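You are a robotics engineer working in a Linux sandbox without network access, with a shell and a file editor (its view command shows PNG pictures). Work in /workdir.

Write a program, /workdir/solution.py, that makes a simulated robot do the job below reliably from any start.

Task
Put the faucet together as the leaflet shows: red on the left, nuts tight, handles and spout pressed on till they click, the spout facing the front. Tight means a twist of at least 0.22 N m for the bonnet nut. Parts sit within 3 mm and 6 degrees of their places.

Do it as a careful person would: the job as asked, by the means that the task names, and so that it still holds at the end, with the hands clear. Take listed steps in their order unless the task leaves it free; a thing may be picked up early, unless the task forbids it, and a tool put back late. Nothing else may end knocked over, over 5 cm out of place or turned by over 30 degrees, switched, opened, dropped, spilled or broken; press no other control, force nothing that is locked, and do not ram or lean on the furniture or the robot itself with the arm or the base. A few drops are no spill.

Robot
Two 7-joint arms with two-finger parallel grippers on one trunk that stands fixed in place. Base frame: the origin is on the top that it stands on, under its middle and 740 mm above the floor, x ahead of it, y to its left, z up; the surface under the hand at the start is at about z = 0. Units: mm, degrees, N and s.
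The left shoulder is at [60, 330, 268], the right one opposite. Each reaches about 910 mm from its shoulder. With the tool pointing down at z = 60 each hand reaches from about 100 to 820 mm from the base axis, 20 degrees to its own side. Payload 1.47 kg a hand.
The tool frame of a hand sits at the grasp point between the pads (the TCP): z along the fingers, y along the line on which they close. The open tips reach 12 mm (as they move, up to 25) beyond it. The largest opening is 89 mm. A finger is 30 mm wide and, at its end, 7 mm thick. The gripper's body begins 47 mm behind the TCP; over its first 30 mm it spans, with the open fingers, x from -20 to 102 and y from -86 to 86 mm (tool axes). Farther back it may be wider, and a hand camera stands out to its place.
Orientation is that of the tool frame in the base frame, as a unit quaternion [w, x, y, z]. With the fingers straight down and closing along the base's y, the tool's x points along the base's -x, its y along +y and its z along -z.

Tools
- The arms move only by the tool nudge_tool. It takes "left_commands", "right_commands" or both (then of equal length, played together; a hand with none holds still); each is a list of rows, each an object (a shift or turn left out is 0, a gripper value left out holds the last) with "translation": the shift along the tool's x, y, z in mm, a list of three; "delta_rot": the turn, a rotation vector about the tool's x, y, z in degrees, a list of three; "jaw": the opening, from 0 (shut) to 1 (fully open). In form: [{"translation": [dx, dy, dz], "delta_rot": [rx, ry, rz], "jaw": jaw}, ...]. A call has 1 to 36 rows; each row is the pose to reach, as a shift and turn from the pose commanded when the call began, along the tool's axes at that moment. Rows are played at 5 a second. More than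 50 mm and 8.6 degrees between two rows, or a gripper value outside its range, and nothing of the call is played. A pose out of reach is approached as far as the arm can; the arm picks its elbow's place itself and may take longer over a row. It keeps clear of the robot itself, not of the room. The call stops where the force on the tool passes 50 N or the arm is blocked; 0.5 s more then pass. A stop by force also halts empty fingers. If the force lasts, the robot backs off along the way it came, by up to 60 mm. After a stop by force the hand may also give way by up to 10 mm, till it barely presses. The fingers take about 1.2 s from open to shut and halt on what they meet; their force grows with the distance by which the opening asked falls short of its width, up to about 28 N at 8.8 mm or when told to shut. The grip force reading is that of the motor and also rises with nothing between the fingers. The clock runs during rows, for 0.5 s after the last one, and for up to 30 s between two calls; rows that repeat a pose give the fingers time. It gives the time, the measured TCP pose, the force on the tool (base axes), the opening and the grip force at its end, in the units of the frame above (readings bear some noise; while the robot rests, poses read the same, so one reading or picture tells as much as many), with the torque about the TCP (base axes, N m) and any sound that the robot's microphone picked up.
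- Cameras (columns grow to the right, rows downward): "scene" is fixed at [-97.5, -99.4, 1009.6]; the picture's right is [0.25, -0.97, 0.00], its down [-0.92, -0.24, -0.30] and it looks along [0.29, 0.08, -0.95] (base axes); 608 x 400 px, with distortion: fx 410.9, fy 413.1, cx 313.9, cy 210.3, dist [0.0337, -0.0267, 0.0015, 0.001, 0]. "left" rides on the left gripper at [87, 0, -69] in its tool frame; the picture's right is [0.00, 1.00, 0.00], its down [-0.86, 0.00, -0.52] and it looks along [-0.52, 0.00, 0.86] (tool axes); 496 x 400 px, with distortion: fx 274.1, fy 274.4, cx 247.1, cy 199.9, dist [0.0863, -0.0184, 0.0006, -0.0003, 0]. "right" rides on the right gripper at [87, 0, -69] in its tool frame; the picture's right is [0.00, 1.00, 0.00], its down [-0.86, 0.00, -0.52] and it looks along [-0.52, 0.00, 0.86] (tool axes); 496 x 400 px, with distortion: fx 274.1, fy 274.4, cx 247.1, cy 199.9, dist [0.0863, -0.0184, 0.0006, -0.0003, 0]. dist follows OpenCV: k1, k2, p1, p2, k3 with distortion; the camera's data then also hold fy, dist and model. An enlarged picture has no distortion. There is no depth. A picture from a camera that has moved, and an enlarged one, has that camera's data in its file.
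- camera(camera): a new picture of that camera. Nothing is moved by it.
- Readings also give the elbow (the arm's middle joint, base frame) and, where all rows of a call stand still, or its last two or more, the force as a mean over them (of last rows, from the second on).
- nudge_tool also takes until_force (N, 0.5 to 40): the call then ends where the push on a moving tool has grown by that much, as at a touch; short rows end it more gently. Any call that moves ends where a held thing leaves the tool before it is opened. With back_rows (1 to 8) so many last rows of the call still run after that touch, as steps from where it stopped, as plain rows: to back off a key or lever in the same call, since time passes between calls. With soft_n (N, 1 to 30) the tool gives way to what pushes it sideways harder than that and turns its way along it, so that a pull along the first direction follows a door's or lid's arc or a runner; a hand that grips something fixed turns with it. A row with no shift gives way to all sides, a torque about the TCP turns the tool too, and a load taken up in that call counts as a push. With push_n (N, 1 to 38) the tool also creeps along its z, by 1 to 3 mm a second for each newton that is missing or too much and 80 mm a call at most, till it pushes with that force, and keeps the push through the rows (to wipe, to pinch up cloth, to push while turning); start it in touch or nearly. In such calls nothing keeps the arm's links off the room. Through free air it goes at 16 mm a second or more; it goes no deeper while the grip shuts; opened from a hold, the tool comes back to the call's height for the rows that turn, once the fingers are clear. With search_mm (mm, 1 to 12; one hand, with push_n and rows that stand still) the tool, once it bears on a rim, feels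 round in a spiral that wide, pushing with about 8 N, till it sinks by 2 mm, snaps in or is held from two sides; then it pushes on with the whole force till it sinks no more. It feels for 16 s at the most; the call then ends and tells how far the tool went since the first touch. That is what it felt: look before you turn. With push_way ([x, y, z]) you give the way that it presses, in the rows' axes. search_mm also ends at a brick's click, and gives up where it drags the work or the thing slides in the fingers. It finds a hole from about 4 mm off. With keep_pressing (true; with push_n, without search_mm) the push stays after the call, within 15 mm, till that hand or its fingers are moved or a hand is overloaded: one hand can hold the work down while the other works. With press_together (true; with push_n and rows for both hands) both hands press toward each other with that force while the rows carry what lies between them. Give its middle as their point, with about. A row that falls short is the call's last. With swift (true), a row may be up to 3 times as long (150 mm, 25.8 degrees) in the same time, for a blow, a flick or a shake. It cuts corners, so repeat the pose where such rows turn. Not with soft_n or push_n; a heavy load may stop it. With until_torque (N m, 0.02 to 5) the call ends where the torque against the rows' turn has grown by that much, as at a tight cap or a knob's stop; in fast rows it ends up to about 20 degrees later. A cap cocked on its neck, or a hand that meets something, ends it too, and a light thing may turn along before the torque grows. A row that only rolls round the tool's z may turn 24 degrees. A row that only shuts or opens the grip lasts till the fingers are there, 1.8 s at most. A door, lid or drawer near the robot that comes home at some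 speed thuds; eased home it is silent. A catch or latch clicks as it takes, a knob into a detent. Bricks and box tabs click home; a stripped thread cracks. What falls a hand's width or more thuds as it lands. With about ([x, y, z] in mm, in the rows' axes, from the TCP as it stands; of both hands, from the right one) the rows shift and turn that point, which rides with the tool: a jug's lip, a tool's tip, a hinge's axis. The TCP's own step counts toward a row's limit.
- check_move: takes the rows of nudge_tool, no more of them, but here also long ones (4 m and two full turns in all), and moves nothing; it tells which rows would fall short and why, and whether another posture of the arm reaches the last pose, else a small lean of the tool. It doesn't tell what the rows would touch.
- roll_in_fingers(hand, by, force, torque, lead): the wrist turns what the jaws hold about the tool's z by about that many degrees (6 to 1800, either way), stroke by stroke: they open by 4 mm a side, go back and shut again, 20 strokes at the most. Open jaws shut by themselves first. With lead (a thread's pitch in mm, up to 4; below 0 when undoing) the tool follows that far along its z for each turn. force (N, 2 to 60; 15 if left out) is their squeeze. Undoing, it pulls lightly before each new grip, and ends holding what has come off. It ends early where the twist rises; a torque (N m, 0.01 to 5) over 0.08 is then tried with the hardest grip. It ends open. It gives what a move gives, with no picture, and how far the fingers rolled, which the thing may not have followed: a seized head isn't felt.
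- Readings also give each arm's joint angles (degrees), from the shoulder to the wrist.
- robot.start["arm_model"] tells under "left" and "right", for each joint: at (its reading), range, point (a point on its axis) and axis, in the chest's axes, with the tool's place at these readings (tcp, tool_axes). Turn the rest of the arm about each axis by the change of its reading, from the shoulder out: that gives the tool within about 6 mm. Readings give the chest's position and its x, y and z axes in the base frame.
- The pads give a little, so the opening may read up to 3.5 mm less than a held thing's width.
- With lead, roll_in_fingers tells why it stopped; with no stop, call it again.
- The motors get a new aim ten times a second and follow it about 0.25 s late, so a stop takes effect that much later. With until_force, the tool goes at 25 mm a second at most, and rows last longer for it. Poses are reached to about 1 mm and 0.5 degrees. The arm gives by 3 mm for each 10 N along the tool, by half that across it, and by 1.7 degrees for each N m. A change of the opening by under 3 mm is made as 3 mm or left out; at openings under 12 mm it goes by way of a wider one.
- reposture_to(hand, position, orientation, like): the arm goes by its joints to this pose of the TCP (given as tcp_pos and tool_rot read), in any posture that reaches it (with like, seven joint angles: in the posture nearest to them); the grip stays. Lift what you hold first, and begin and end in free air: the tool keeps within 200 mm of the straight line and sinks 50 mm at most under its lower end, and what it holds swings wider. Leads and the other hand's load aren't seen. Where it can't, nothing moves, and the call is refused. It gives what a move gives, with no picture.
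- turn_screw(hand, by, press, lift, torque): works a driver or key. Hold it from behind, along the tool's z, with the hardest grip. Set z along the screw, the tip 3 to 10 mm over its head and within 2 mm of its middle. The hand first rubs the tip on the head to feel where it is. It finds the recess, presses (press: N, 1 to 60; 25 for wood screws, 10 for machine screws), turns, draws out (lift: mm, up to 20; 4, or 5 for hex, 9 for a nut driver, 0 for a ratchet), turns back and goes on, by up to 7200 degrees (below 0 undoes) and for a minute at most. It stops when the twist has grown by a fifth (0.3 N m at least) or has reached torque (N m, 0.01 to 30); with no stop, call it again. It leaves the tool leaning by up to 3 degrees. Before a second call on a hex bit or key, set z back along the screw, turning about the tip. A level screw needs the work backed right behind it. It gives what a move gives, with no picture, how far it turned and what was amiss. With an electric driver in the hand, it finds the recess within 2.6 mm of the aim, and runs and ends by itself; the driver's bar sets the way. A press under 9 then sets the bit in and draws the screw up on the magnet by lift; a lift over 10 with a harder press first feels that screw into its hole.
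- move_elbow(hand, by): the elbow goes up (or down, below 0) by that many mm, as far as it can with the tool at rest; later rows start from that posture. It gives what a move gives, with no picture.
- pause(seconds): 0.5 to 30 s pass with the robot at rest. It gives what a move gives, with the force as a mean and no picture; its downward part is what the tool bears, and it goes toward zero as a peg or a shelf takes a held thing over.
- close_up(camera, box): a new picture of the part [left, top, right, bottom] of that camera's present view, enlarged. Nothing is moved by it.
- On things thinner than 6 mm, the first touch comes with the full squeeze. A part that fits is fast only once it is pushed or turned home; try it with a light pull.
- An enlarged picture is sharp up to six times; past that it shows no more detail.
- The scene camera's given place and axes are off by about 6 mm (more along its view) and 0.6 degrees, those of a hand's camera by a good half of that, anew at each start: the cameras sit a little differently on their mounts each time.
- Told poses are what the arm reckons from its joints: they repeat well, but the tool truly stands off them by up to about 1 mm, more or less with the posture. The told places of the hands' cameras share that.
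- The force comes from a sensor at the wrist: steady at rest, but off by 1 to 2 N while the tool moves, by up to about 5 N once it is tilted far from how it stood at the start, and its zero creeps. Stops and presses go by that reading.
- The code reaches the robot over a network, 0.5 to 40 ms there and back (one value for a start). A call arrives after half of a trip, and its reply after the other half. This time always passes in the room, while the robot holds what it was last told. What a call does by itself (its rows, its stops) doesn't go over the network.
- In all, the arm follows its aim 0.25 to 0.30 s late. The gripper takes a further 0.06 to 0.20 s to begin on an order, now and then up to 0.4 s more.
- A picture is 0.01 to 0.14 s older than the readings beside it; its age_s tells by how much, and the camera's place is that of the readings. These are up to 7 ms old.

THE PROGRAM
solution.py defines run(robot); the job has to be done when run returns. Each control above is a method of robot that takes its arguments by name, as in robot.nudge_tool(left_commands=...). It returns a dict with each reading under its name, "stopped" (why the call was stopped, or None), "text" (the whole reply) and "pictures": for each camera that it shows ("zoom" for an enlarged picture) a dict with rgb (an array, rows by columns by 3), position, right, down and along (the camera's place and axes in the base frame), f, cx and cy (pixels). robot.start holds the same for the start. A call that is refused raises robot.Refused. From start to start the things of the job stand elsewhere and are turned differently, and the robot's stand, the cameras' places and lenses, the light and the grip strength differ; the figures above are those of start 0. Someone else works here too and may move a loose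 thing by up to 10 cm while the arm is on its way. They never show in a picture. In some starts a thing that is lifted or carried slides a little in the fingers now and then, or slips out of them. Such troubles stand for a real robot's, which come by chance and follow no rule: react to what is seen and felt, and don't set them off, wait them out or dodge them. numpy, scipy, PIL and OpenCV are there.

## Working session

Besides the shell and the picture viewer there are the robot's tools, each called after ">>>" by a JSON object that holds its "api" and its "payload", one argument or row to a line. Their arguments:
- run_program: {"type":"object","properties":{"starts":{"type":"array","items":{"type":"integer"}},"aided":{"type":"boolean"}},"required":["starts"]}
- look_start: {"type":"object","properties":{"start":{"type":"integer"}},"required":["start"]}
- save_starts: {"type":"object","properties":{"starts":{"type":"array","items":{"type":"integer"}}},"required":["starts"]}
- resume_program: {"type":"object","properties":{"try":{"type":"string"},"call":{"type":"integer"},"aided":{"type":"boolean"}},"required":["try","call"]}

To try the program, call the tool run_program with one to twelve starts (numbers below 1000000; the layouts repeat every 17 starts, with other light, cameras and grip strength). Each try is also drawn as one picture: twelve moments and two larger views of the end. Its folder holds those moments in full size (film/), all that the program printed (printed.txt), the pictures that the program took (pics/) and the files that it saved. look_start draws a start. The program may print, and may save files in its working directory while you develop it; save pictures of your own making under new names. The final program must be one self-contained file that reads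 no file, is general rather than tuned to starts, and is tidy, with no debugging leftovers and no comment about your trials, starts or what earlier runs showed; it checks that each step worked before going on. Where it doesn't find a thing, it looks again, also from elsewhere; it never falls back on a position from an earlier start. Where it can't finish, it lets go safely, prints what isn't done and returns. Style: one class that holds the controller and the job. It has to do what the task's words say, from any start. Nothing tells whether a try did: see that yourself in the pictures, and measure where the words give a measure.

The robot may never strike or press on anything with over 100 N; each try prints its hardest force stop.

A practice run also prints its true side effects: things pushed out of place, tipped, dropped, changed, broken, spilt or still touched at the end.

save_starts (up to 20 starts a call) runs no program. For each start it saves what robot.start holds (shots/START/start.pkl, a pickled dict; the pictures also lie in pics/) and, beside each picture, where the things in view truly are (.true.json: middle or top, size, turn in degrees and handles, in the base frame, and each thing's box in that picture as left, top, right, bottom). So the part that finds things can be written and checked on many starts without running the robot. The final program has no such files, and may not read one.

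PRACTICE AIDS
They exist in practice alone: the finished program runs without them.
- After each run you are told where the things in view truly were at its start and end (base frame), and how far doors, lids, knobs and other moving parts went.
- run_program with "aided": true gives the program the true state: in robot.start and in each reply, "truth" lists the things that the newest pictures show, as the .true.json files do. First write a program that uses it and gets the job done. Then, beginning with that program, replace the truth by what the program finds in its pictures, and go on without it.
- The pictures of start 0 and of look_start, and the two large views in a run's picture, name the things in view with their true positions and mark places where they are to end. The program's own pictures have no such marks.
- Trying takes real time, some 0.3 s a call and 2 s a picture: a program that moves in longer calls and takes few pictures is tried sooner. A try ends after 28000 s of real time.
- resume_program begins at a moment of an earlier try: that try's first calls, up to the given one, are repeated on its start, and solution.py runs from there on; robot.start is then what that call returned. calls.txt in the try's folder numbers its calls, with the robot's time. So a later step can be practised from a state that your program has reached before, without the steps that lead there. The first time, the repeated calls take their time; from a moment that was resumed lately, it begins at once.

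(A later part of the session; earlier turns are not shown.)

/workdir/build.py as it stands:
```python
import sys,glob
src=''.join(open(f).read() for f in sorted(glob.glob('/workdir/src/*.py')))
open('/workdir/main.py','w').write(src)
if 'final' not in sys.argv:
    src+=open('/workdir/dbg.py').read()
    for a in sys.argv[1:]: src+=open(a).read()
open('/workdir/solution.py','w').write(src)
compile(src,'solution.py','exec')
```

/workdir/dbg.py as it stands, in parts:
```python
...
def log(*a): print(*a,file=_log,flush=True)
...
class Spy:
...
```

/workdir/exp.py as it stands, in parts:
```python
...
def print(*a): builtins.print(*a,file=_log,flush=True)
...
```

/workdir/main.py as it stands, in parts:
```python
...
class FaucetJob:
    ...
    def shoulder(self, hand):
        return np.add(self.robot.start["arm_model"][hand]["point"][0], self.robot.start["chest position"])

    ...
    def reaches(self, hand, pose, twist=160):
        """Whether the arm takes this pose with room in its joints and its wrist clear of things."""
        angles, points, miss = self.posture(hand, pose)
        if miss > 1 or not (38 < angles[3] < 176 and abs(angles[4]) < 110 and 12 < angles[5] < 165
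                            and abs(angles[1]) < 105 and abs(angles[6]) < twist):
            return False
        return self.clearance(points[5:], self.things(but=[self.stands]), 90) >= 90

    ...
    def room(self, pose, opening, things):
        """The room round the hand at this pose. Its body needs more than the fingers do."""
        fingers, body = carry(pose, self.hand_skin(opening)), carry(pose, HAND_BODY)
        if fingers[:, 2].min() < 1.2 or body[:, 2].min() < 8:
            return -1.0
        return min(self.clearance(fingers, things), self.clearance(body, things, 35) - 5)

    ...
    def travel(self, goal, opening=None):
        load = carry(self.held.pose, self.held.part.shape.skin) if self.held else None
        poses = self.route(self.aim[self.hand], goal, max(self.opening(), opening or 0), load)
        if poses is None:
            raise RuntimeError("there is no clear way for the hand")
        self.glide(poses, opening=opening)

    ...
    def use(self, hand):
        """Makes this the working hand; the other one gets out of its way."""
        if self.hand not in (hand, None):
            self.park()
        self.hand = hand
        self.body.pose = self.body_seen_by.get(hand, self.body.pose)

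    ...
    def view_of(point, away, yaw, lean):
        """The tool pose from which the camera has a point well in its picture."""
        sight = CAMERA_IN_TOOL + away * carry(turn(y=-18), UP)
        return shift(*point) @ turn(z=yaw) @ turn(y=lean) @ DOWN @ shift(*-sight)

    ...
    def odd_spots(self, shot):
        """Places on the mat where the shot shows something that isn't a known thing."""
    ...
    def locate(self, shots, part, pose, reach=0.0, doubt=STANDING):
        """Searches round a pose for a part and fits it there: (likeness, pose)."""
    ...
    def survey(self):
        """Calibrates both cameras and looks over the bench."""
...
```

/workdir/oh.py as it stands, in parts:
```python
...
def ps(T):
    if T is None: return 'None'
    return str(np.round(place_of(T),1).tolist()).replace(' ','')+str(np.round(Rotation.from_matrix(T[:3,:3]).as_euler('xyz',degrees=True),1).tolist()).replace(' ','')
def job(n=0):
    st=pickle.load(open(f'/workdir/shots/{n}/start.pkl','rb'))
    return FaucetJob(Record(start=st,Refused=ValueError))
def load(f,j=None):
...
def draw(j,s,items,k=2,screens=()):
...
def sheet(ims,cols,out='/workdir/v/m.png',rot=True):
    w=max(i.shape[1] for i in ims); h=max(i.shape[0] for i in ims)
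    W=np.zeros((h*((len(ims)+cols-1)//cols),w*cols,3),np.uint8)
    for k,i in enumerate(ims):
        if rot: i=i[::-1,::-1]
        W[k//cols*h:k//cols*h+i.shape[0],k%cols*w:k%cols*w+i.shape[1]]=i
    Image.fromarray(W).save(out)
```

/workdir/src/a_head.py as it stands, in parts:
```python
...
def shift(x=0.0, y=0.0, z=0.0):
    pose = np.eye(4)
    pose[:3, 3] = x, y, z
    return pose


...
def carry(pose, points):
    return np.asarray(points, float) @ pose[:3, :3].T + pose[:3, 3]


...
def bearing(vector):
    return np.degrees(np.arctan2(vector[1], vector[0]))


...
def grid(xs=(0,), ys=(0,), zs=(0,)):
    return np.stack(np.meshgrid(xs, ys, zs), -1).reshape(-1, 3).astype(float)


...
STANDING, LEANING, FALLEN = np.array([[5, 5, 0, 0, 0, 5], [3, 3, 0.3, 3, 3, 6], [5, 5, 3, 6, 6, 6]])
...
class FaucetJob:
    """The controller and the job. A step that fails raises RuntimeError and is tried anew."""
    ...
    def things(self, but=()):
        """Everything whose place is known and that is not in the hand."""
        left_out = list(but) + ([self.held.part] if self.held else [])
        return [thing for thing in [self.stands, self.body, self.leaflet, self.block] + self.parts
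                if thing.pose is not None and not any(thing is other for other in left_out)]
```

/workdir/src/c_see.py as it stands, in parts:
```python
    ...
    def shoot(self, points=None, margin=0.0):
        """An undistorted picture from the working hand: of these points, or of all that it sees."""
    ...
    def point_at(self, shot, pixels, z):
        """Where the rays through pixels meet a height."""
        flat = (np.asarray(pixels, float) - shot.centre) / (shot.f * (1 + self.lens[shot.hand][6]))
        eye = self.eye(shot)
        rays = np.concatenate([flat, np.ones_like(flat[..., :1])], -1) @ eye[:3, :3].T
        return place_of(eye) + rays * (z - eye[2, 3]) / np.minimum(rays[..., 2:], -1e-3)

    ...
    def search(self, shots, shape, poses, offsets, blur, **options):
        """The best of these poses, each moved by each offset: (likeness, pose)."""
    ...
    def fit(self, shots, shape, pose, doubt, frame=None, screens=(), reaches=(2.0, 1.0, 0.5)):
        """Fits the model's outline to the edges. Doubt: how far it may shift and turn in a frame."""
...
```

>>> {"api": "run_program", "payload": {
  "starts": [0,11,14],
  "aided": true
}}

```text
start 0: the program ran to its end; ended at 109 s after 65 calls; force stops 0; side effects: none; picture: runs/013_start0/film.png
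truly, at the start (base frame, mm): hot cartridge middle [284.0, -5.0, 28.0], turned 160.0 degrees; trim bell middle [217.0, 51.0, 18.0], turned -128.0 degrees; cold cartridge middle [161.0, 274.0, 28.0], turned 174.0 degrees; trim bell middle [240.0, -87.0, 18.0], turned -48.0 degrees; spout collar middle [430.0, -221.0, 12.0], turned -44.0 degrees; lift rod middle [327.0, 302.0, 66.0], turned -72.0 degrees; bonnet nut middle [257.0, -159.0, 7.0], turned -119.0 degrees; hot handle middle [369.0, -370.0, 16.0], turned -88.0 degrees; bonnet nut middle [137.0, -233.0, 7.0], turned -98.0 degrees; cold handle middle [344.0, -281.0, 16.0], turned -123.0 degrees; faucet spout middle [382.0, 207.0, 84.0], turned -72.0 degrees; drilled block middle [375.0, 246.0, 14.0], turned -72.0 degrees; leaflet middle [602.0, -75.0, 133.0], turned -87.0 degrees
truly, at the end (base frame, mm): hot cartridge middle [284.0, -5.0, 28.0], turned 160.0 degrees; trim bell middle [217.0, 51.0, 18.0], turned -128.0 degrees; cold cartridge middle [161.0, 274.0, 28.0], turned 174.0 degrees; trim bell middle [240.0, -87.0, 18.0], turned -48.0 degrees; spout collar middle [430.0, -221.0, 12.0], turned -44.0 degrees; lift rod middle [327.0, 302.0, 66.0], turned -72.0 degrees; bonnet nut middle [257.0, -159.0, 7.0], turned -119.0 degrees; hot handle middle [369.0, -370.0, 16.0], turned -88.0 degrees; bonnet nut middle [137.0, -233.0, 7.0], turned -98.0 degrees; cold handle middle [344.0, -281.0, 16.0], turned -123.0 degrees; faucet spout middle [382.0, 207.0, 84.0], turned -72.0 degrees

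start 11: the program ran to its end; ended at 107 s after 67 calls; force stops 0; side effects: none; picture: runs/013_start11/film.png
truly, at the start (base frame, mm): hot cartridge middle [473.0, 349.0, 28.0], turned -152.0 degrees; trim bell middle [581.0, -219.0, 18.0], turned -176.0 degrees; cold cartridge middle [274.0, 97.0, 28.0], turned 44.0 degrees; trim bell middle [347.0, -323.0, 18.0], turned -4.0 degrees; spout collar middle [181.0, -304.0, 12.0], turned 5.0 degrees; lift rod middle [323.0, 413.0, 66.0], turned -90.0 degrees; bonnet nut middle [259.0, -120.0, 7.0], turned -92.0 degrees; hot handle middle [448.0, -251.0, 16.0], turned -93.0 degrees; bonnet nut middle [235.0, -226.0, 7.0], turned -128.0 degrees; cold handle middle [396.0, -147.0, 16.0], turned -81.0 degrees; faucet spout middle [407.0, 148.0, 41.0], turned -163.0 degrees; leaflet middle [614.0, 62.0, 133.0], turned -83.0 degrees; drilled block middle [355.0, 341.0, 14.0], turned -90.0 degrees
truly, at the end (base frame, mm): hot cartridge middle [473.0, 349.0, 28.0], turned -152.0 degrees; trim bell middle [581.0, -219.0, 18.0], turned -176.0 degrees; cold cartridge middle [274.0, 97.0, 28.0], turned 44.0 degrees; trim bell middle [347.0, -323.0, 18.0], turned -4.0 degrees; spout collar middle [181.0, -304.0, 12.0], turned 5.0 degrees; lift rod middle [323.0, 413.0, 66.0], turned -90.0 degrees; bonnet nut middle [259.0, -120.0, 7.0], turned -92.0 degrees; hot handle middle [448.0, -251.0, 16.0], turned -93.0 degrees; bonnet nut middle [235.0, -226.0, 7.0], turned -128.0 degrees; cold handle middle [396.0, -147.0, 16.0], turned -81.0 degrees; faucet spout middle [407.0, 148.0, 41.0], turned -163.0 degrees

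start 14: the program ran to its end; ended at 127 s after 75 calls; force stops 0; side effects: none; picture: runs/013_start14/film.png
truly, at the start (base frame, mm): hot cartridge middle [220.0, 38.0, 28.0], turned -2.0 degrees; trim bell middle [395.0, -123.0, 18.0], turned 59.0 degrees; cold cartridge middle [111.0, 32.0, 28.0], turned -29.0 degrees; trim bell middle [446.0, -400.0, 18.0], turned 164.0 degrees; spout collar middle [484.0, -187.0, 12.0], turned 7.0 degrees; lift rod middle [264.0, 364.0, 66.0], turned -76.0 degrees; bonnet nut middle [247.0, -178.0, 7.0], turned -99.0 degrees; hot handle middle [320.0, -325.0, 16.0], turned -98.0 degrees; bonnet nut middle [163.0, -228.0, 7.0], turned -106.0 degrees; cold handle middle [394.0, -216.0, 16.0], turned -4.0 degrees; faucet spout middle [312.0, 265.0, 84.0], turned -76.0 degrees; leaflet middle [605.0, 105.0, 133.0], turned -85.0 degrees; drilled block middle [307.0, 305.0, 14.0], turned -76.0 degrees
truly, at the end (base frame, mm): hot cartridge middle [220.0, 38.0, 28.0], turned -2.0 degrees; trim bell middle [395.0, -123.0, 18.0], turned 59.0 degrees; cold cartridge middle [111.0, 32.0, 28.0], turned -29.0 degrees; trim bell middle [446.0, -400.0, 18.0], turned 164.0 degrees; spout collar middle [484.0, -187.0, 12.0], turned 7.0 degrees; lift rod middle [264.0, 364.0, 66.0], turned -76.0 degrees; bonnet nut middle [247.0, -178.0, 7.0], turned -99.0 degrees; hot handle middle [320.0, -325.0, 16.0], turned -98.0 degrees; bonnet nut middle [163.0, -228.0, 7.0], turned -106.0 degrees; cold handle middle [394.0, -216.0, 16.0], turned -4.0 degrees; faucet spout middle [312.0, 265.0, 84.0], turned -76.0 degrees
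```

```bash
cd /workdir && grep -v '^   #\|shot' runs/013_start0/log.txt | cut -c1-150; for s in 11 14; do grep  'calibrate \|^     \|locate spout [01]\|locate lift' runs/013_start$s/log.txt | cut -c1-120; done
```

```text
 calibrate left [ 1.36  0.09  0.23  0.33 -0.09 -0.11 -0.11] [369.7,-49.8,0.0][0.0,0.0,-0.0] (20.1s)
 locate spout 0.70 [419.8,217.5,5.1][0.7,0.5,-162.2] from [422.5,214.6,5.0][0.0,0.0,-161.9] (0.2s)
 locate lift rod 0.54 [330.1,300.1,6.0][0.3,-0.8,-72.0] from [326.5,298.9,6.0][0.0,0.0,-71.9] (0.1s)
 locate spout collar 0.98 [429.6,-220.7,0.0][0.0,0.0,0.0] from [432.6,-217.3,0.0][0.0,0.0,0.0] (0.1s)
 locate hot handle 0.69 [368.5,-370.8,0.0][0.0,0.0,2.1] from [371.4,-369.8,0.0][0.0,0.0,0.0] (0.5s)
 locate cold handle 0.78 [343.0,-282.2,0.0][0.0,0.0,-33.3] from [345.2,-282.1,0.0][0.0,0.0,0.0] (0.5s)
 locate hot bonnet nut 0.89 [256.5,-159.3,0.0][0.0,0.0,4.7] from [261.0,-155.8,0.0][0.0,0.0,0.0] (0.1s)
 locate hot cartridge 0.84 [283.0,-4.7,0.0][0.0,0.0,-0.1] from [283.6,-4.8,0.0][0.0,0.0,0.0] (0.1s)
 locate hot trim bell 0.94 [239.4,-86.8,0.0][0.0,0.0,6.3] from [242.4,-87.6,0.0][0.0,0.0,0.0] (0.1s)
 locate spout collar 0.53 [149.8,-220.9,0.0][0.0,0.0,0.5] from [145.3,-229.1,0.0][0.0,0.0,0.0] (0.1s)
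 locate cold bonnet nut 0.90 [136.5,-233.6,0.0][0.0,0.0,-2.5] from [145.3,-229.1,0.0][0.0,0.0,0.0] (0.1s)
 locate spout collar 0.61 [241.5,69.9,0.0][0.0,0.0,0.9] from [221.6,53.5,0.0][0.0,0.0,0.0] (0.1s)
 locate cold trim bell 0.92 [215.6,51.2,0.0][0.0,0.0,7.6] from [221.6,53.5,0.0][0.0,0.0,0.0] (0.1s)
 locate lift rod 0.69 [329.1,300.3,6.0][0.6,-0.8,-71.8] from [326.5,298.9,6.0][0.0,0.0,-71.9] (0.1s)
 locate cold cartridge 0.80 [159.4,274.3,0.0][0.0,0.0,0.0] from [161.2,276.8,0.0][0.0,0.0,0.0] (0.1s)
 calibrate right [ 2.22 -1.31 -0.15  0.02  0.5  -0.08  0.23] [369.7,-49.7,0.0][0.0,0.0,-0.0] (19.6s)
 survey 
     faucet body [369.7,-49.7,0.0][0.0,0.0,-0.0]
     leaflet [506.0,-79.0,0.0][0.0,0.0,3.0]
     drilled block [376.8,241.7,0.0][0.0,0.0,-71.9]
     hot cartridge [283.0,-4.7,0.0][0.0,0.0,-0.1]
     cold cartridge [159.4,274.3,0.0][0.0,0.0,0.0]
     hot bonnet nut [256.5,-159.3,0.0][0.0,0.0,4.7]
     cold bonnet nut [136.5,-233.6,0.0][0.0,0.0,-2.5]
     hot trim bell [239.4,-86.8,0.0][0.0,0.0,6.3]
     cold trim bell [215.6,51.2,0.0][0.0,0.0,7.6]
     spout collar [429.6,-220.7,0.0][0.0,0.0,0.0]
     hot handle [368.5,-370.8,0.0][0.0,0.0,2.1]
     cold handle [343.0,-282.2,0.0][0.0,0.0,-33.3]
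     spout [419.8,217.5,5.1][0.7,0.5,-162.2]
     lift rod [329.1,300.3,6.0][0.6,-0.8,-71.8] (114.2s)
 calibrate left [-1.62  0.75 -0.92 -0.15  0.18  0.13 -0.01] [369.9,50.4,0.0][0.0,0.0,-0.2] (18.8s)
 locate spout 0.05 [391.0,293.7,5.0][0.1,1.7,-173.1] from [392.7,296.8,5.0][0.0,0.0,-179.9] (0.2s)
 locate spout 0.08 [394.8,293.7,5.0][0.6,0.1,-170.2] from [392.7,296.8,5.0][0.0,0.0,-179.9] (0.2s)
 locate lift rod 0.37 [326.5,411.2,6.0][-0.1,1.7,-97.1] from [327.6,406.7,6.0][0.0,0.0,-89.9] (0.2s)
 locate spout 0.08 [389.7,293.7,5.0][0.6,-0.8,177.9] from [392.7,296.8,5.0][0.0,0.0,-179.9] (0.2s)
 locate lift rod 0.62 [326.3,409.4,6.0][1.8,-0.0,-97.9] from [327.6,406.7,6.0][0.0,0.0,-89.9] (0.1s)
 locate spout 0.09 [397.6,297.0,5.0][0.1,0.8,-171.7] from [392.7,296.8,5.0][0.0,0.0,-179.9] (0.2s)
 calibrate right [ 1.27  1.38 -2.51 -0.27  0.28  0.41  0.47] [370.1,50.0,0.0][0.0,0.0,-0.3] (18.3s)
     faucet body [370.1,50.0,0.0][0.0,0.0,-0.3]
     leaflet [518.0,54.0,0.0][0.0,0.0,7.0]
     drilled block [357.7,336.7,0.0][0.0,0.0,-89.9]
     hot cartridge [474.7,350.5,0.0][0.0,0.0,-0.4]
     cold cartridge [274.5,98.1,0.0][0.0,0.0,-0.0]
     hot bonnet nut [234.9,-225.1,0.0][0.0,0.0,-2.9]
     cold bonnet nut [259.3,-118.6,0.0][0.0,0.0,1.0]
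     hot trim bell [346.1,-322.8,0.0][0.0,0.0,-0.7]
     cold trim bell [346.1,-322.8,0.0][0.0,0.0,-0.3]
     spout collar [180.2,-302.6,0.0][0.0,0.0,0.8]
     hot handle [447.4,-251.2,0.0][0.0,0.0,-3.4]
     cold handle [395.7,-146.6,0.0][0.0,0.0,8.6]
     spout None
     lift rod [326.3,409.4,6.0][1.8,-0.0,-97.9] (105.1s)
 calibrate left [ 0.96 -1.2  -3.42  0.34  0.11 -0.62  0.11] [319.5,0.1,0.0][0.0,0.0,0.2] (19.0s)
 locate spout 0.71 [349.4,274.4,5.1][-0.0,1.1,-166.0] from [350.1,274.1,5.0][0.0,0.0,-165.5] (0.1s)
 locate lift rod 0.65 [260.5,359.7,6.0][-1.8,-0.8,-84.8] from [259.7,364.3,6.0][0.0,0.0,-75.5] (0.1s)
 calibrate right [-0.04  2.   -3.99  0.2  -0.27  0.07 -0.04] [319.9,-0.5,0.0][0.0,0.0,-0.1] (18.4s)
     faucet body [319.9,-0.5,0.0][0.0,0.0,-0.1]
     leaflet [510.0,96.0,0.0][0.0,0.0,5.0]
     drilled block [306.2,304.1,0.0][0.0,0.0,-75.5]
     hot cartridge [219.0,37.5,0.0][0.0,0.0,0.1]
     cold cartridge [109.2,31.0,0.0][0.0,0.0,-0.0]
     hot bonnet nut [246.9,-178.4,0.0][0.0,0.0,-0.4]
     cold bonnet nut [162.5,-228.9,0.0][0.0,0.0,0.1]
     hot trim bell [446.0,-401.3,0.0][0.0,0.0,-6.6]
     cold trim bell None
     spout collar [483.4,-187.1,0.0][0.0,0.0,0.3]
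     hot handle [320.3,-325.9,0.0][0.0,0.0,-8.1]
     cold handle [393.8,-216.9,0.0][0.0,0.0,-3.9]
     spout [349.4,274.4,5.1][-0.0,1.1,-166.0]
     lift rod [260.5,359.7,6.0][-1.8,-0.8,-84.8] (141.3s)
```

```bash
cd /workdir && grep -v '^   #' runs/013_start14/log.txt | cut -c1-110 | sed -n 9,50p | tr '\n' '|'; cat > t1.py <<'EOF'
from oh import *
j=job()
ims=[]
for f,last in (('runs/013_start0/s008','runs/013_start0'),('runs/013_start14/s008','runs/013_start14'),('runs/013_start0/s009','runs/013_start0'),('runs/013_start0/s010','runs/013_start0')):
    load(sorted(glob.glob(last+'/s0*.pkl'))[-1],j); s=load(f)
    ims.append(draw(j,s,[(t.shape,t.pose) for t in j.things()],1.7))
sheet(ims,2)
EOF
python3 t1.py
```

```text
   shot s008_look_from|   shot s009_read_spout| locate spout 0.71 [349.4,274.4,5.1][-0.0,1.1,-166.0] from [350.1,274.1,5.0][0.0,0.0,-165.5] (0.1s)|   shot s010_read_lift_rod| locate lift rod 0.65 [260.5,359.7,6.0][-1.8,-0.8,-84.8] from [259.7,364.3,6.0][0.0,0.0,-75.5] (0.1s)|   shot s011_identify| locate spout collar 0.98 [483.4,-187.1,0.0][0.0,0.0,0.3] from [485.9,-185.5,0.0][0.0,0.0,0.0] (0.1s)|   shot s012_identify| locate cold handle 0.75 [393.8,-216.9,0.0][0.0,0.0,-3.9] from [397.4,-215.7,0.0][0.0,0.0,0.0] (0.6s)|   shot s013_identify|   shot s014_identify| locate hot handle 0.75 [320.3,-325.9,0.0][0.0,0.0,-8.1] from [324.3,-324.6,0.0][0.0,0.0,0.0] (0.9s)|   shot s015_identify| locate spout collar 0.52 [262.8,-179.0,0.0][0.0,0.0,-0.2] from [252.6,-175.0,0.0][0.0,0.0,0.0] (0.1s)| locate hot bonnet nut 0.87 [246.9,-178.4,0.0][0.0,0.0,-0.4] from [252.6,-175.0,0.0][0.0,0.0,0.0] (0.1s)|   shot s016_identify| locate spout collar 0.50 [176.0,-217.4,0.0][0.0,0.0,0.1] from [170.8,-224.6,0.0][0.0,0.0,0.0] (0.1s)| locate cold bonnet nut 0.90 [162.5,-228.9,0.0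][0.0,0.0,0.1] from [170.8,-224.6,0.0][0.0,0.0,0.0] (0.1s)|   shot s017_identify| locate hot cartridge 0.81 [219.0,37.5,0.0][0.0,0.0,0.1] from [218.8,38.2,0.0][0.0,0.0,0.0] (0.1s)|   shot s018_identify| locate cold cartridge 0.77 [109.2,31.0,0.0][0.0,0.0,-0.0] from [106.2,32.0,0.0][0.0,0.0,0.0] (0.1s)|   shot s019_look_from|   shot s020_identify|   shot s021_identify|   shot s022_identify|   shot s023_identify|   shot s024_look_from|   shot s025_identify|   shot s026_look_from|   shot s027_identify|   shot s028_identify|   shot s029_look_from|   shot s030_calibrate|   shot s031_calibrate|   shot s032_calibrate|   shot s033_calibrate|   shot s034_calibrate|   shot s035_calibrate| calibrate right [-0.04  2.   -3.99  0.2  -0.27  0.07 -0.04] [319.9,-0.5,0.0][0.0,0.0,-0.1] (18.4s)|   shot s036_look_from|   shot s037_identify|
```

View /workdir/v/m.png

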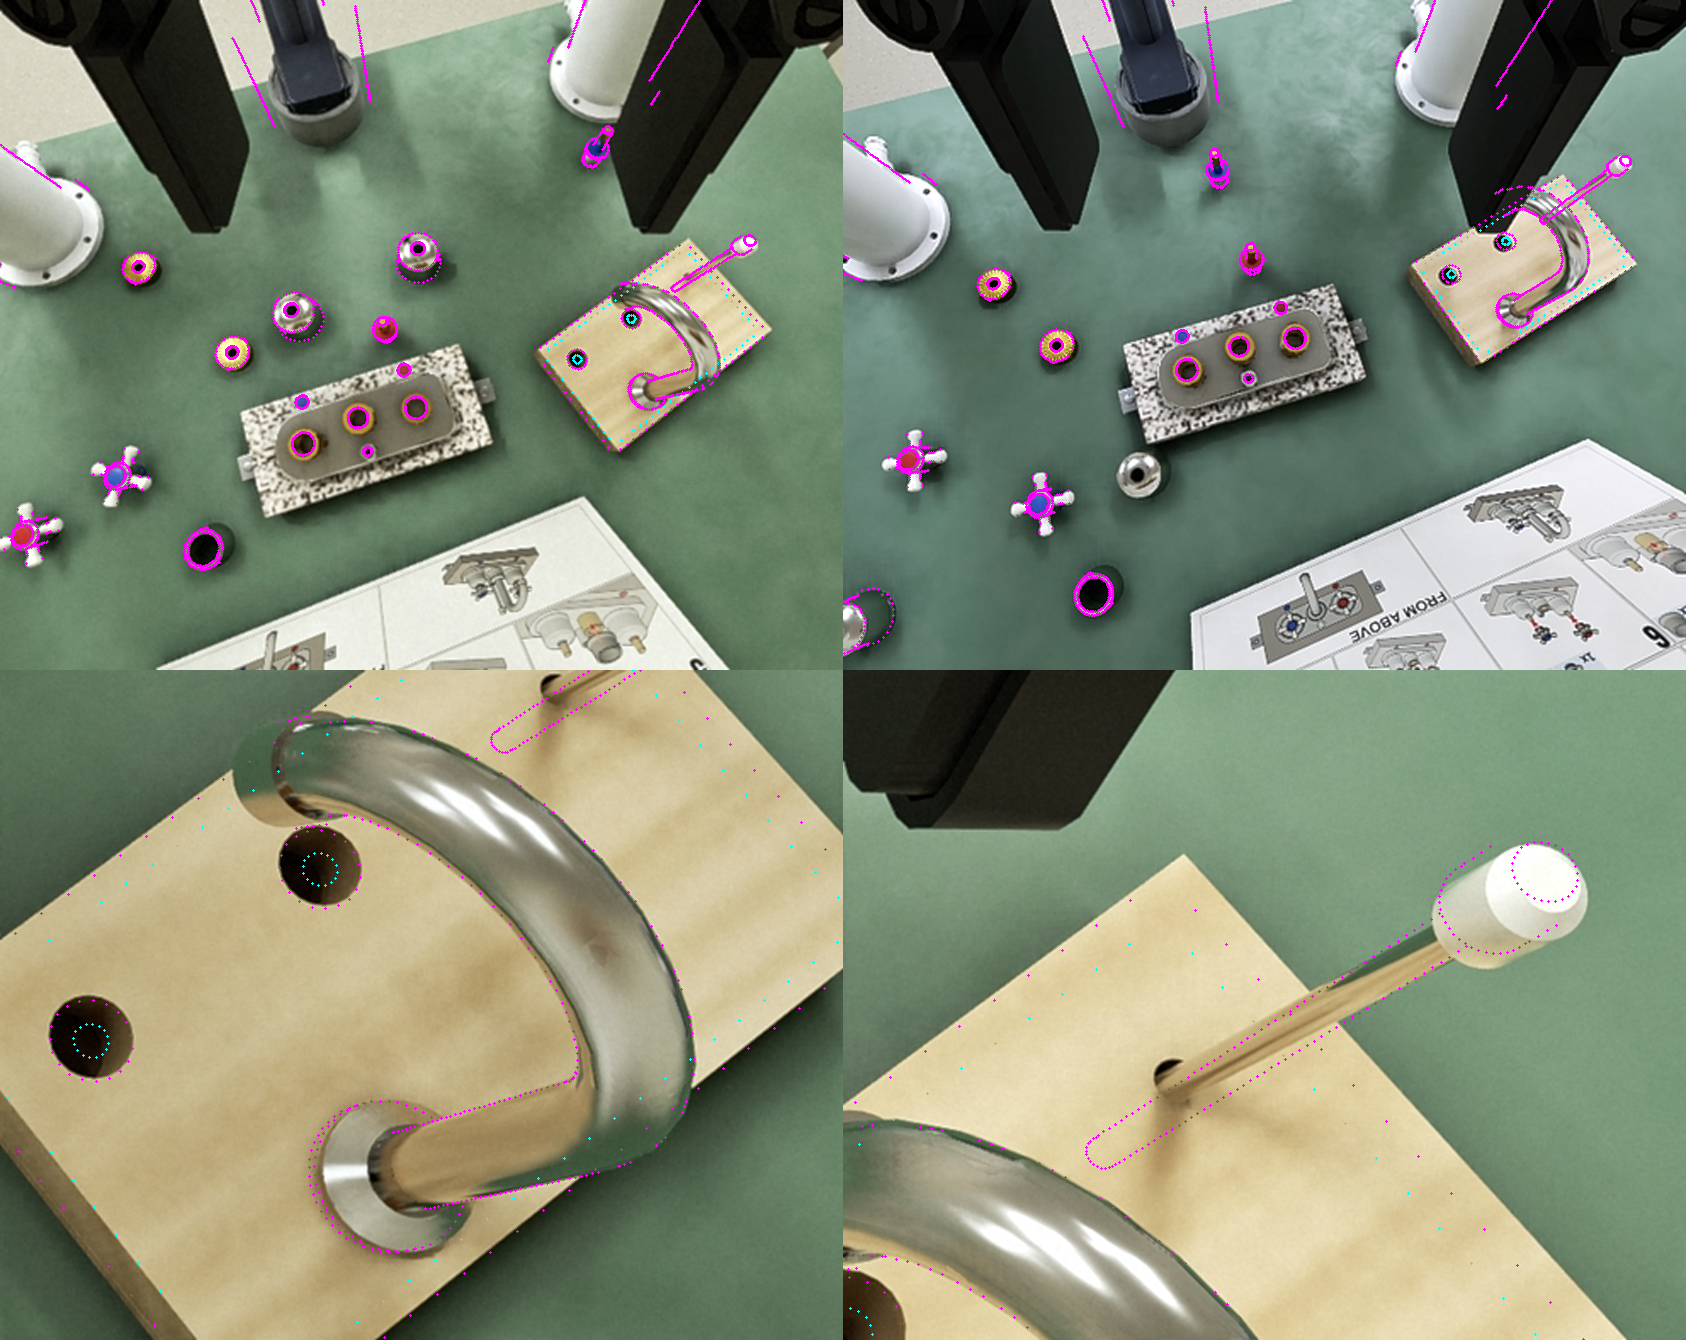

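```bash
cd /workdir && cat > e_collect.py <<'EOF'
def run(robot):
    j=FaucetJob(Spy(robot))
    j.survey()
    def views(part,p,r,away,hand):
        j.use(hand)
        ahead=180+bearing(p-j.shoulder(hand))
        for yaw,lean in ((-100,-25),(0,10),(100,-25)):
            try:
                v=j.view_of(p,away,ahead+yaw,lean)
                if j.reaches(hand,v) and j.room(v,89,j.things())>12:
                    j.travel(v); j.shoot(p,r)
            except RuntimeError as e: log(e)
    if j.spout.pose is None:
        views(j.spout,np.array([407,148,41.]),75,260,'left')
        views(j.block,carry(j.block.pose,(0,0,28)),110,300,'left')
        return
    for k in (2,4,6,8,0,9,10):
        part=j.parts[k]; p=carry(part.pose,part.shape.middle)
        views(part,p,part.shape.radius+2,210 if k<9 else 290,'right' if p[1]<-20 else 'left')
EOF
python3 build.py e_collect.py
cat > t1.py <<'EOF'
from oh import *
j=job()
load('runs/013_start14/s019',j); s=load('runs/013_start14/s008')
print(j.odd_spots(s))
s=load('runs/013_start14/s013')
print(j.point_at(s,[248,197],20))
print(j.locate([s],j.parts[5],shift(395,-123),24))
EOF
python3 t1.py
```

```text
[[ 451.28 -398.35   20.  ]
 [ 463.65 -375.57   20.  ]
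 [ 388.84  -70.74   20.  ]]
[385.8 -71.1  20. ]
(np.float64(0.9207553971329817), array([[   1.  ,   -0.06,    0.  ,  394.35],
       [   0.06,    1.  ,    0.  , -123.15],
       [   0.  ,    0.  ,    1.  ,    0.  ],
       [   0.  ,    0.  ,    0.  ,    1.  ]]))
```

>>> {"api": "run_program", "payload": {
  "starts": [0,11],
  "aided": true
}}

```text
start 0: the program ran to its end; ended at 239 s after 116 calls; force stops 0; side effects: none; picture: runs/014_start0/film.png
truly, at the start (base frame, mm): hot cartridge middle [284.0, -5.0, 28.0], turned 160.0 degrees; trim bell middle [217.0, 51.0, 18.0], turned -128.0 degrees; cold cartridge middle [161.0, 274.0, 28.0], turned 174.0 degrees; trim bell middle [240.0, -87.0, 18.0], turned -48.0 degrees; spout collar middle [430.0, -221.0, 12.0], turned -44.0 degrees; lift rod middle [327.0, 302.0, 66.0], turned -72.0 degrees; bonnet nut middle [257.0, -159.0, 7.0], turned -119.0 degrees; hot handle middle [369.0, -370.0, 16.0], turned -88.0 degrees; bonnet nut middle [137.0, -233.0, 7.0], turned -98.0 degrees; cold handle middle [344.0, -281.0, 16.0], turned -123.0 degrees; faucet spout middle [382.0, 207.0, 84.0], turned -72.0 degrees; drilled block middle [375.0, 246.0, 14.0], turned -72.0 degrees; leaflet middle [602.0, -75.0, 133.0], turned -87.0 degrees
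truly, at the end (base frame, mm): hot cartridge middle [284.0, -5.0, 28.0], turned 160.0 degrees; trim bell middle [217.0, 51.0, 18.0], turned -128.0 degrees; cold cartridge middle [161.0, 274.0, 28.0], turned 174.0 degrees; trim bell middle [240.0, -87.0, 18.0], turned -48.0 degrees; spout collar middle [430.0, -221.0, 12.0], turned -44.0 degrees; lift rod middle [327.0, 302.0, 66.0], turned -72.0 degrees; bonnet nut middle [257.0, -159.0, 7.0], turned -119.0 degrees; hot handle middle [369.0, -370.0, 16.0], turned -88.0 degrees; bonnet nut middle [137.0, -233.0, 7.0], turned -98.0 degrees; cold handle middle [344.0, -281.0, 16.0], turned -123.0 degrees; faucet spout middle [382.0, 207.0, 84.0], turned -72.0 degrees; drilled block middle [375.0, 246.0, 14.0], turned -72.0 degrees

start 11: the program ran to its end; ended at 144 s after 81 calls; force stops 0; side effects: none; picture: runs/014_start11/film.png
truly, at the start (base frame, mm): hot cartridge middle [473.0, 349.0, 28.0], turned -152.0 degrees; trim bell middle [581.0, -219.0, 18.0], turned -176.0 degrees; cold cartridge middle [274.0, 97.0, 28.0], turned 44.0 degrees; trim bell middle [347.0, -323.0, 18.0], turned -4.0 degrees; spout collar middle [181.0, -304.0, 12.0], turned 5.0 degrees; lift rod middle [323.0, 413.0, 66.0], turned -90.0 degrees; bonnet nut middle [259.0, -120.0, 7.0], turned -92.0 degrees; hot handle middle [448.0, -251.0, 16.0], turned -93.0 degrees; bonnet nut middle [235.0, -226.0, 7.0], turned -128.0 degrees; cold handle middle [396.0, -147.0, 16.0], turned -81.0 degrees; faucet spout middle [407.0, 148.0, 41.0], turned -163.0 degrees; leaflet middle [614.0, 62.0, 133.0], turned -83.0 degrees; drilled block middle [355.0, 341.0, 14.0], turned -90.0 degrees
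truly, at the end (base frame, mm): hot cartridge middle [473.0, 349.0, 28.0], turned -152.0 degrees; trim bell middle [581.0, -219.0, 18.0], turned -176.0 degrees; cold cartridge middle [274.0, 97.0, 28.0], turned 44.0 degrees; trim bell middle [347.0, -323.0, 18.0], turned -4.0 degrees; spout collar middle [181.0, -304.0, 12.0], turned 5.0 degrees; lift rod middle [323.0, 413.0, 66.0], turned -90.0 degrees; bonnet nut middle [259.0, -120.0, 7.0], turned -92.0 degrees; hot handle middle [448.0, -251.0, 16.0], turned -93.0 degrees; bonnet nut middle [235.0, -226.0, 7.0], turned -128.0 degrees; cold handle middle [396.0, -147.0, 16.0], turned -81.0 degrees; faucet spout middle [407.0, 148.0, 41.0], turned -163.0 degrees; drilled block middle [355.0, 341.0, 14.0], turned -90.0 degrees
```

```bash
cd /workdir && ls runs/014_start*/s*views*.png | tr '\n' ' '; cat > t2.py <<'EOF'
from oh import *
j=job()
ims=[]
for name in sys.argv[1:]:
    ss=[load(f,j) for f in sorted(glob.glob(f'runs/014_start0/s*views*{name}.png'))]
    part=[p for p in j.parts if ss[0].name.endswith(p.name.replace(' ','_'))][0]
    d=np.array([5,5,2,0,0,5.]) if part not in (j.spout,j.rod) else LEANING*[1,1,5,1,1,1]
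    sc=j.things(but=[part,j.stands])
    pose=j.fit(ss,part.shape,part.pose,d,screens=sc,reaches=(4,2,1,.5))
    print(name,ps(pose),[round(j.search([s],part.shape,[pose],grid(),0.3,screens=sc)[0],2) for s in ss])
    ims+=[draw(j,s,[(part.shape,pose)],1.4,sc)[:,60:-60] for s in ss]
    ims+=[ims[-1]*0]*(3-len(ss))
sheet(ims,3,rot=False)
EOF
sed -i 's/part not in (j.spout,j.rod)/part.name not in ("spout","lift rod")/' t2.py; python3 t2.py nut bell collar
```

```text
runs/014_start0/s043_views_hot_bonnet_nut.png runs/014_start0/s044_views_hot_bonnet_nut.png runs/014_start0/s045_views_hot_trim_bell.png runs/014_start0/s046_views_hot_trim_bell.png runs/014_start0/s047_views_hot_trim_bell.png runs/014_start0/s048_views_spout_collar.png runs/014_start0/s049_views_spout_collar.png runs/014_start0/s050_views_spout_collar.png runs/014_start0/s051_views_cold_handle.png runs/014_start0/s052_views_cold_handle.png runs/014_start0/s053_views_cold_handle.png runs/014_start0/s054_views_hot_cartridge.png runs/014_start0/s055_views_hot_cartridge.png runs/014_start0/s056_views_hot_cartridge.png runs/014_start0/s057_views_spout.png runs/014_start0/s058_views_spout.png runs/014_start0/s059_views_spout.png runs/014_start0/s060_views_lift_rod.png runs/014_start0/s061_views_lift_rod.png runs/014_start0/s062_views_lift_rod.png runs/014_start11/s040_views_spout.png runs/014_start11/s041_views_spout.png runs/014_start11/s042_views_spout.png runs/014_start11/s043_views_drilled_block.png runs/014_start11/s044_views_drilled_block.png runs/014_start11/s045_views_drilled_block.png nut [257.1,-159.4,0.6][0.0,0.0,1.7] [np.float64(0.63), np.float64(0.84)]
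bell [240.1,-86.6,1.1][0.0,0.0,4.9] [np.float64(0.91), np.float64(0.94), np.float64(0.86)]
collar [429.9,-220.6,0.4][0.0,0.0,2.7] [np.float64(0.75), np.float64(0.91), np.float64(0.94)]
```

View /workdir/v/m.png

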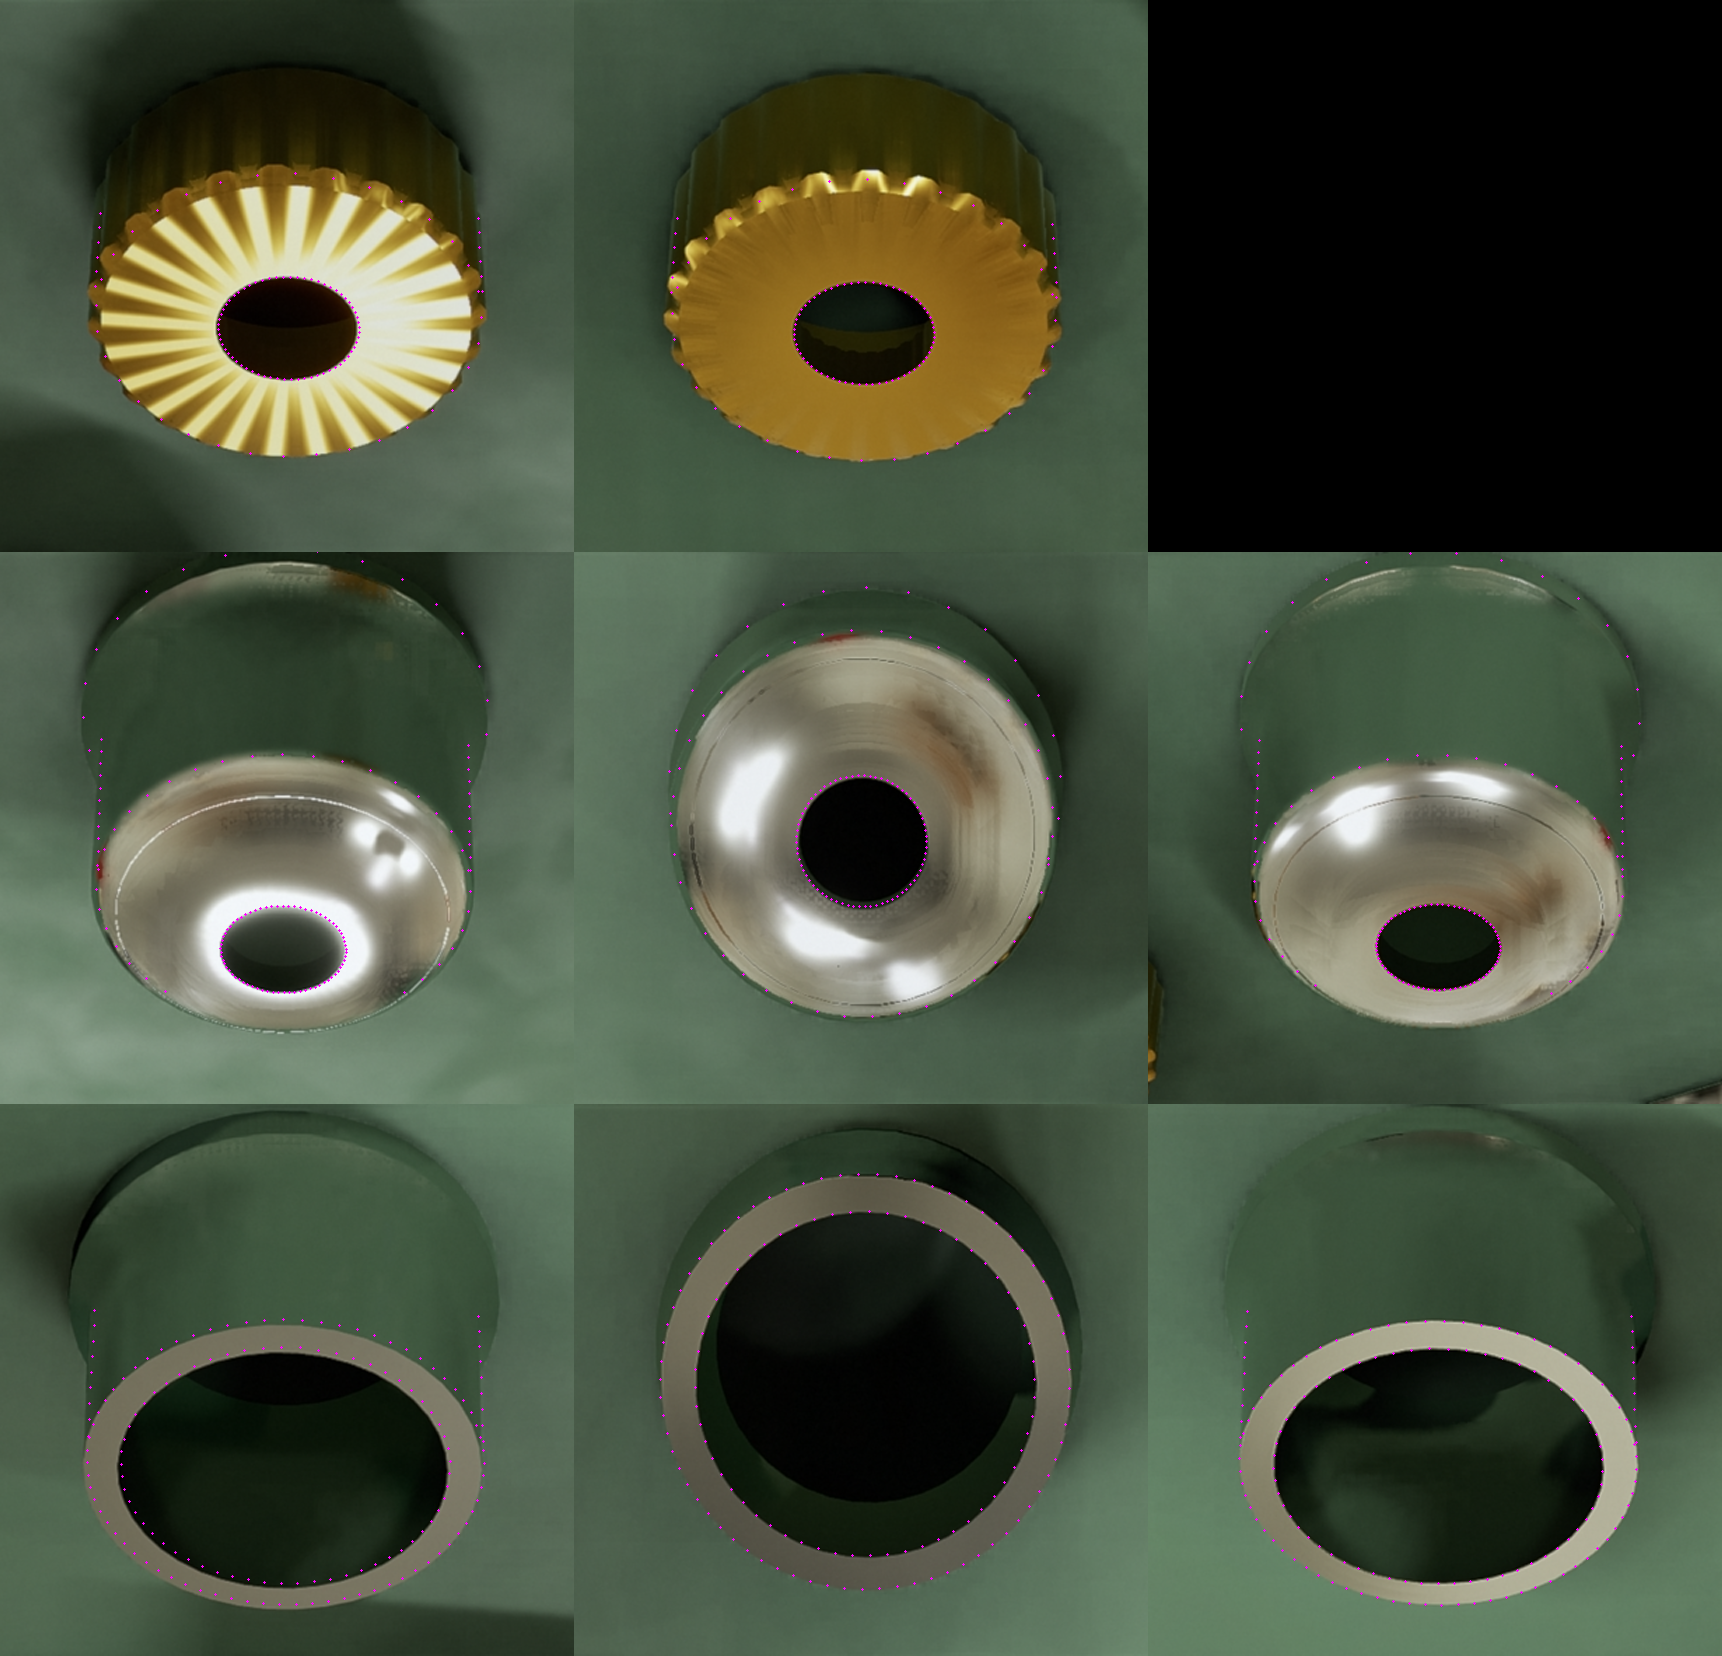

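```bash
cd /workdir && sed -i 's/,1.4,sc)\[:,60:-60\]/,1.15,sc)/' t2.py && python3 t2.py handle cartridge views_spout rod 2>&1 | tail -5 || true; sed -i 's/s\*views\*{name}/s*views_*{name}/' t2.py;  python3 t2.py handle cartridge spout rod
```

```text
Traceback (most recent call last):
  File "/workdir/t2.py", line 6, in <module>
    part=[p for p in j.parts if ss[0].name.endswith(p.name.replace(' ','_'))][0]
                                ~~^^^
IndexError: list index out of range
handle [343.5,-281.4,1.6][0.0,0.0,-33.3] [np.float64(0.71), np.float64(0.84), np.float64(0.74)]
cartridge [283.5,-4.6,1.3][0.0,0.0,-0.8] [np.float64(0.79), np.float64(0.84), np.float64(0.65)]
spout [420.7,219.4,5.5][0.0,1.5,-162.0] [np.float64(0.82), np.float64(0.74), np.float64(0.71)]
rod [323.9,301.6,6.1][-2.4,1.4,-67.0] [np.float64(0.66), np.float64(0.37), np.float64(0.72)]
```

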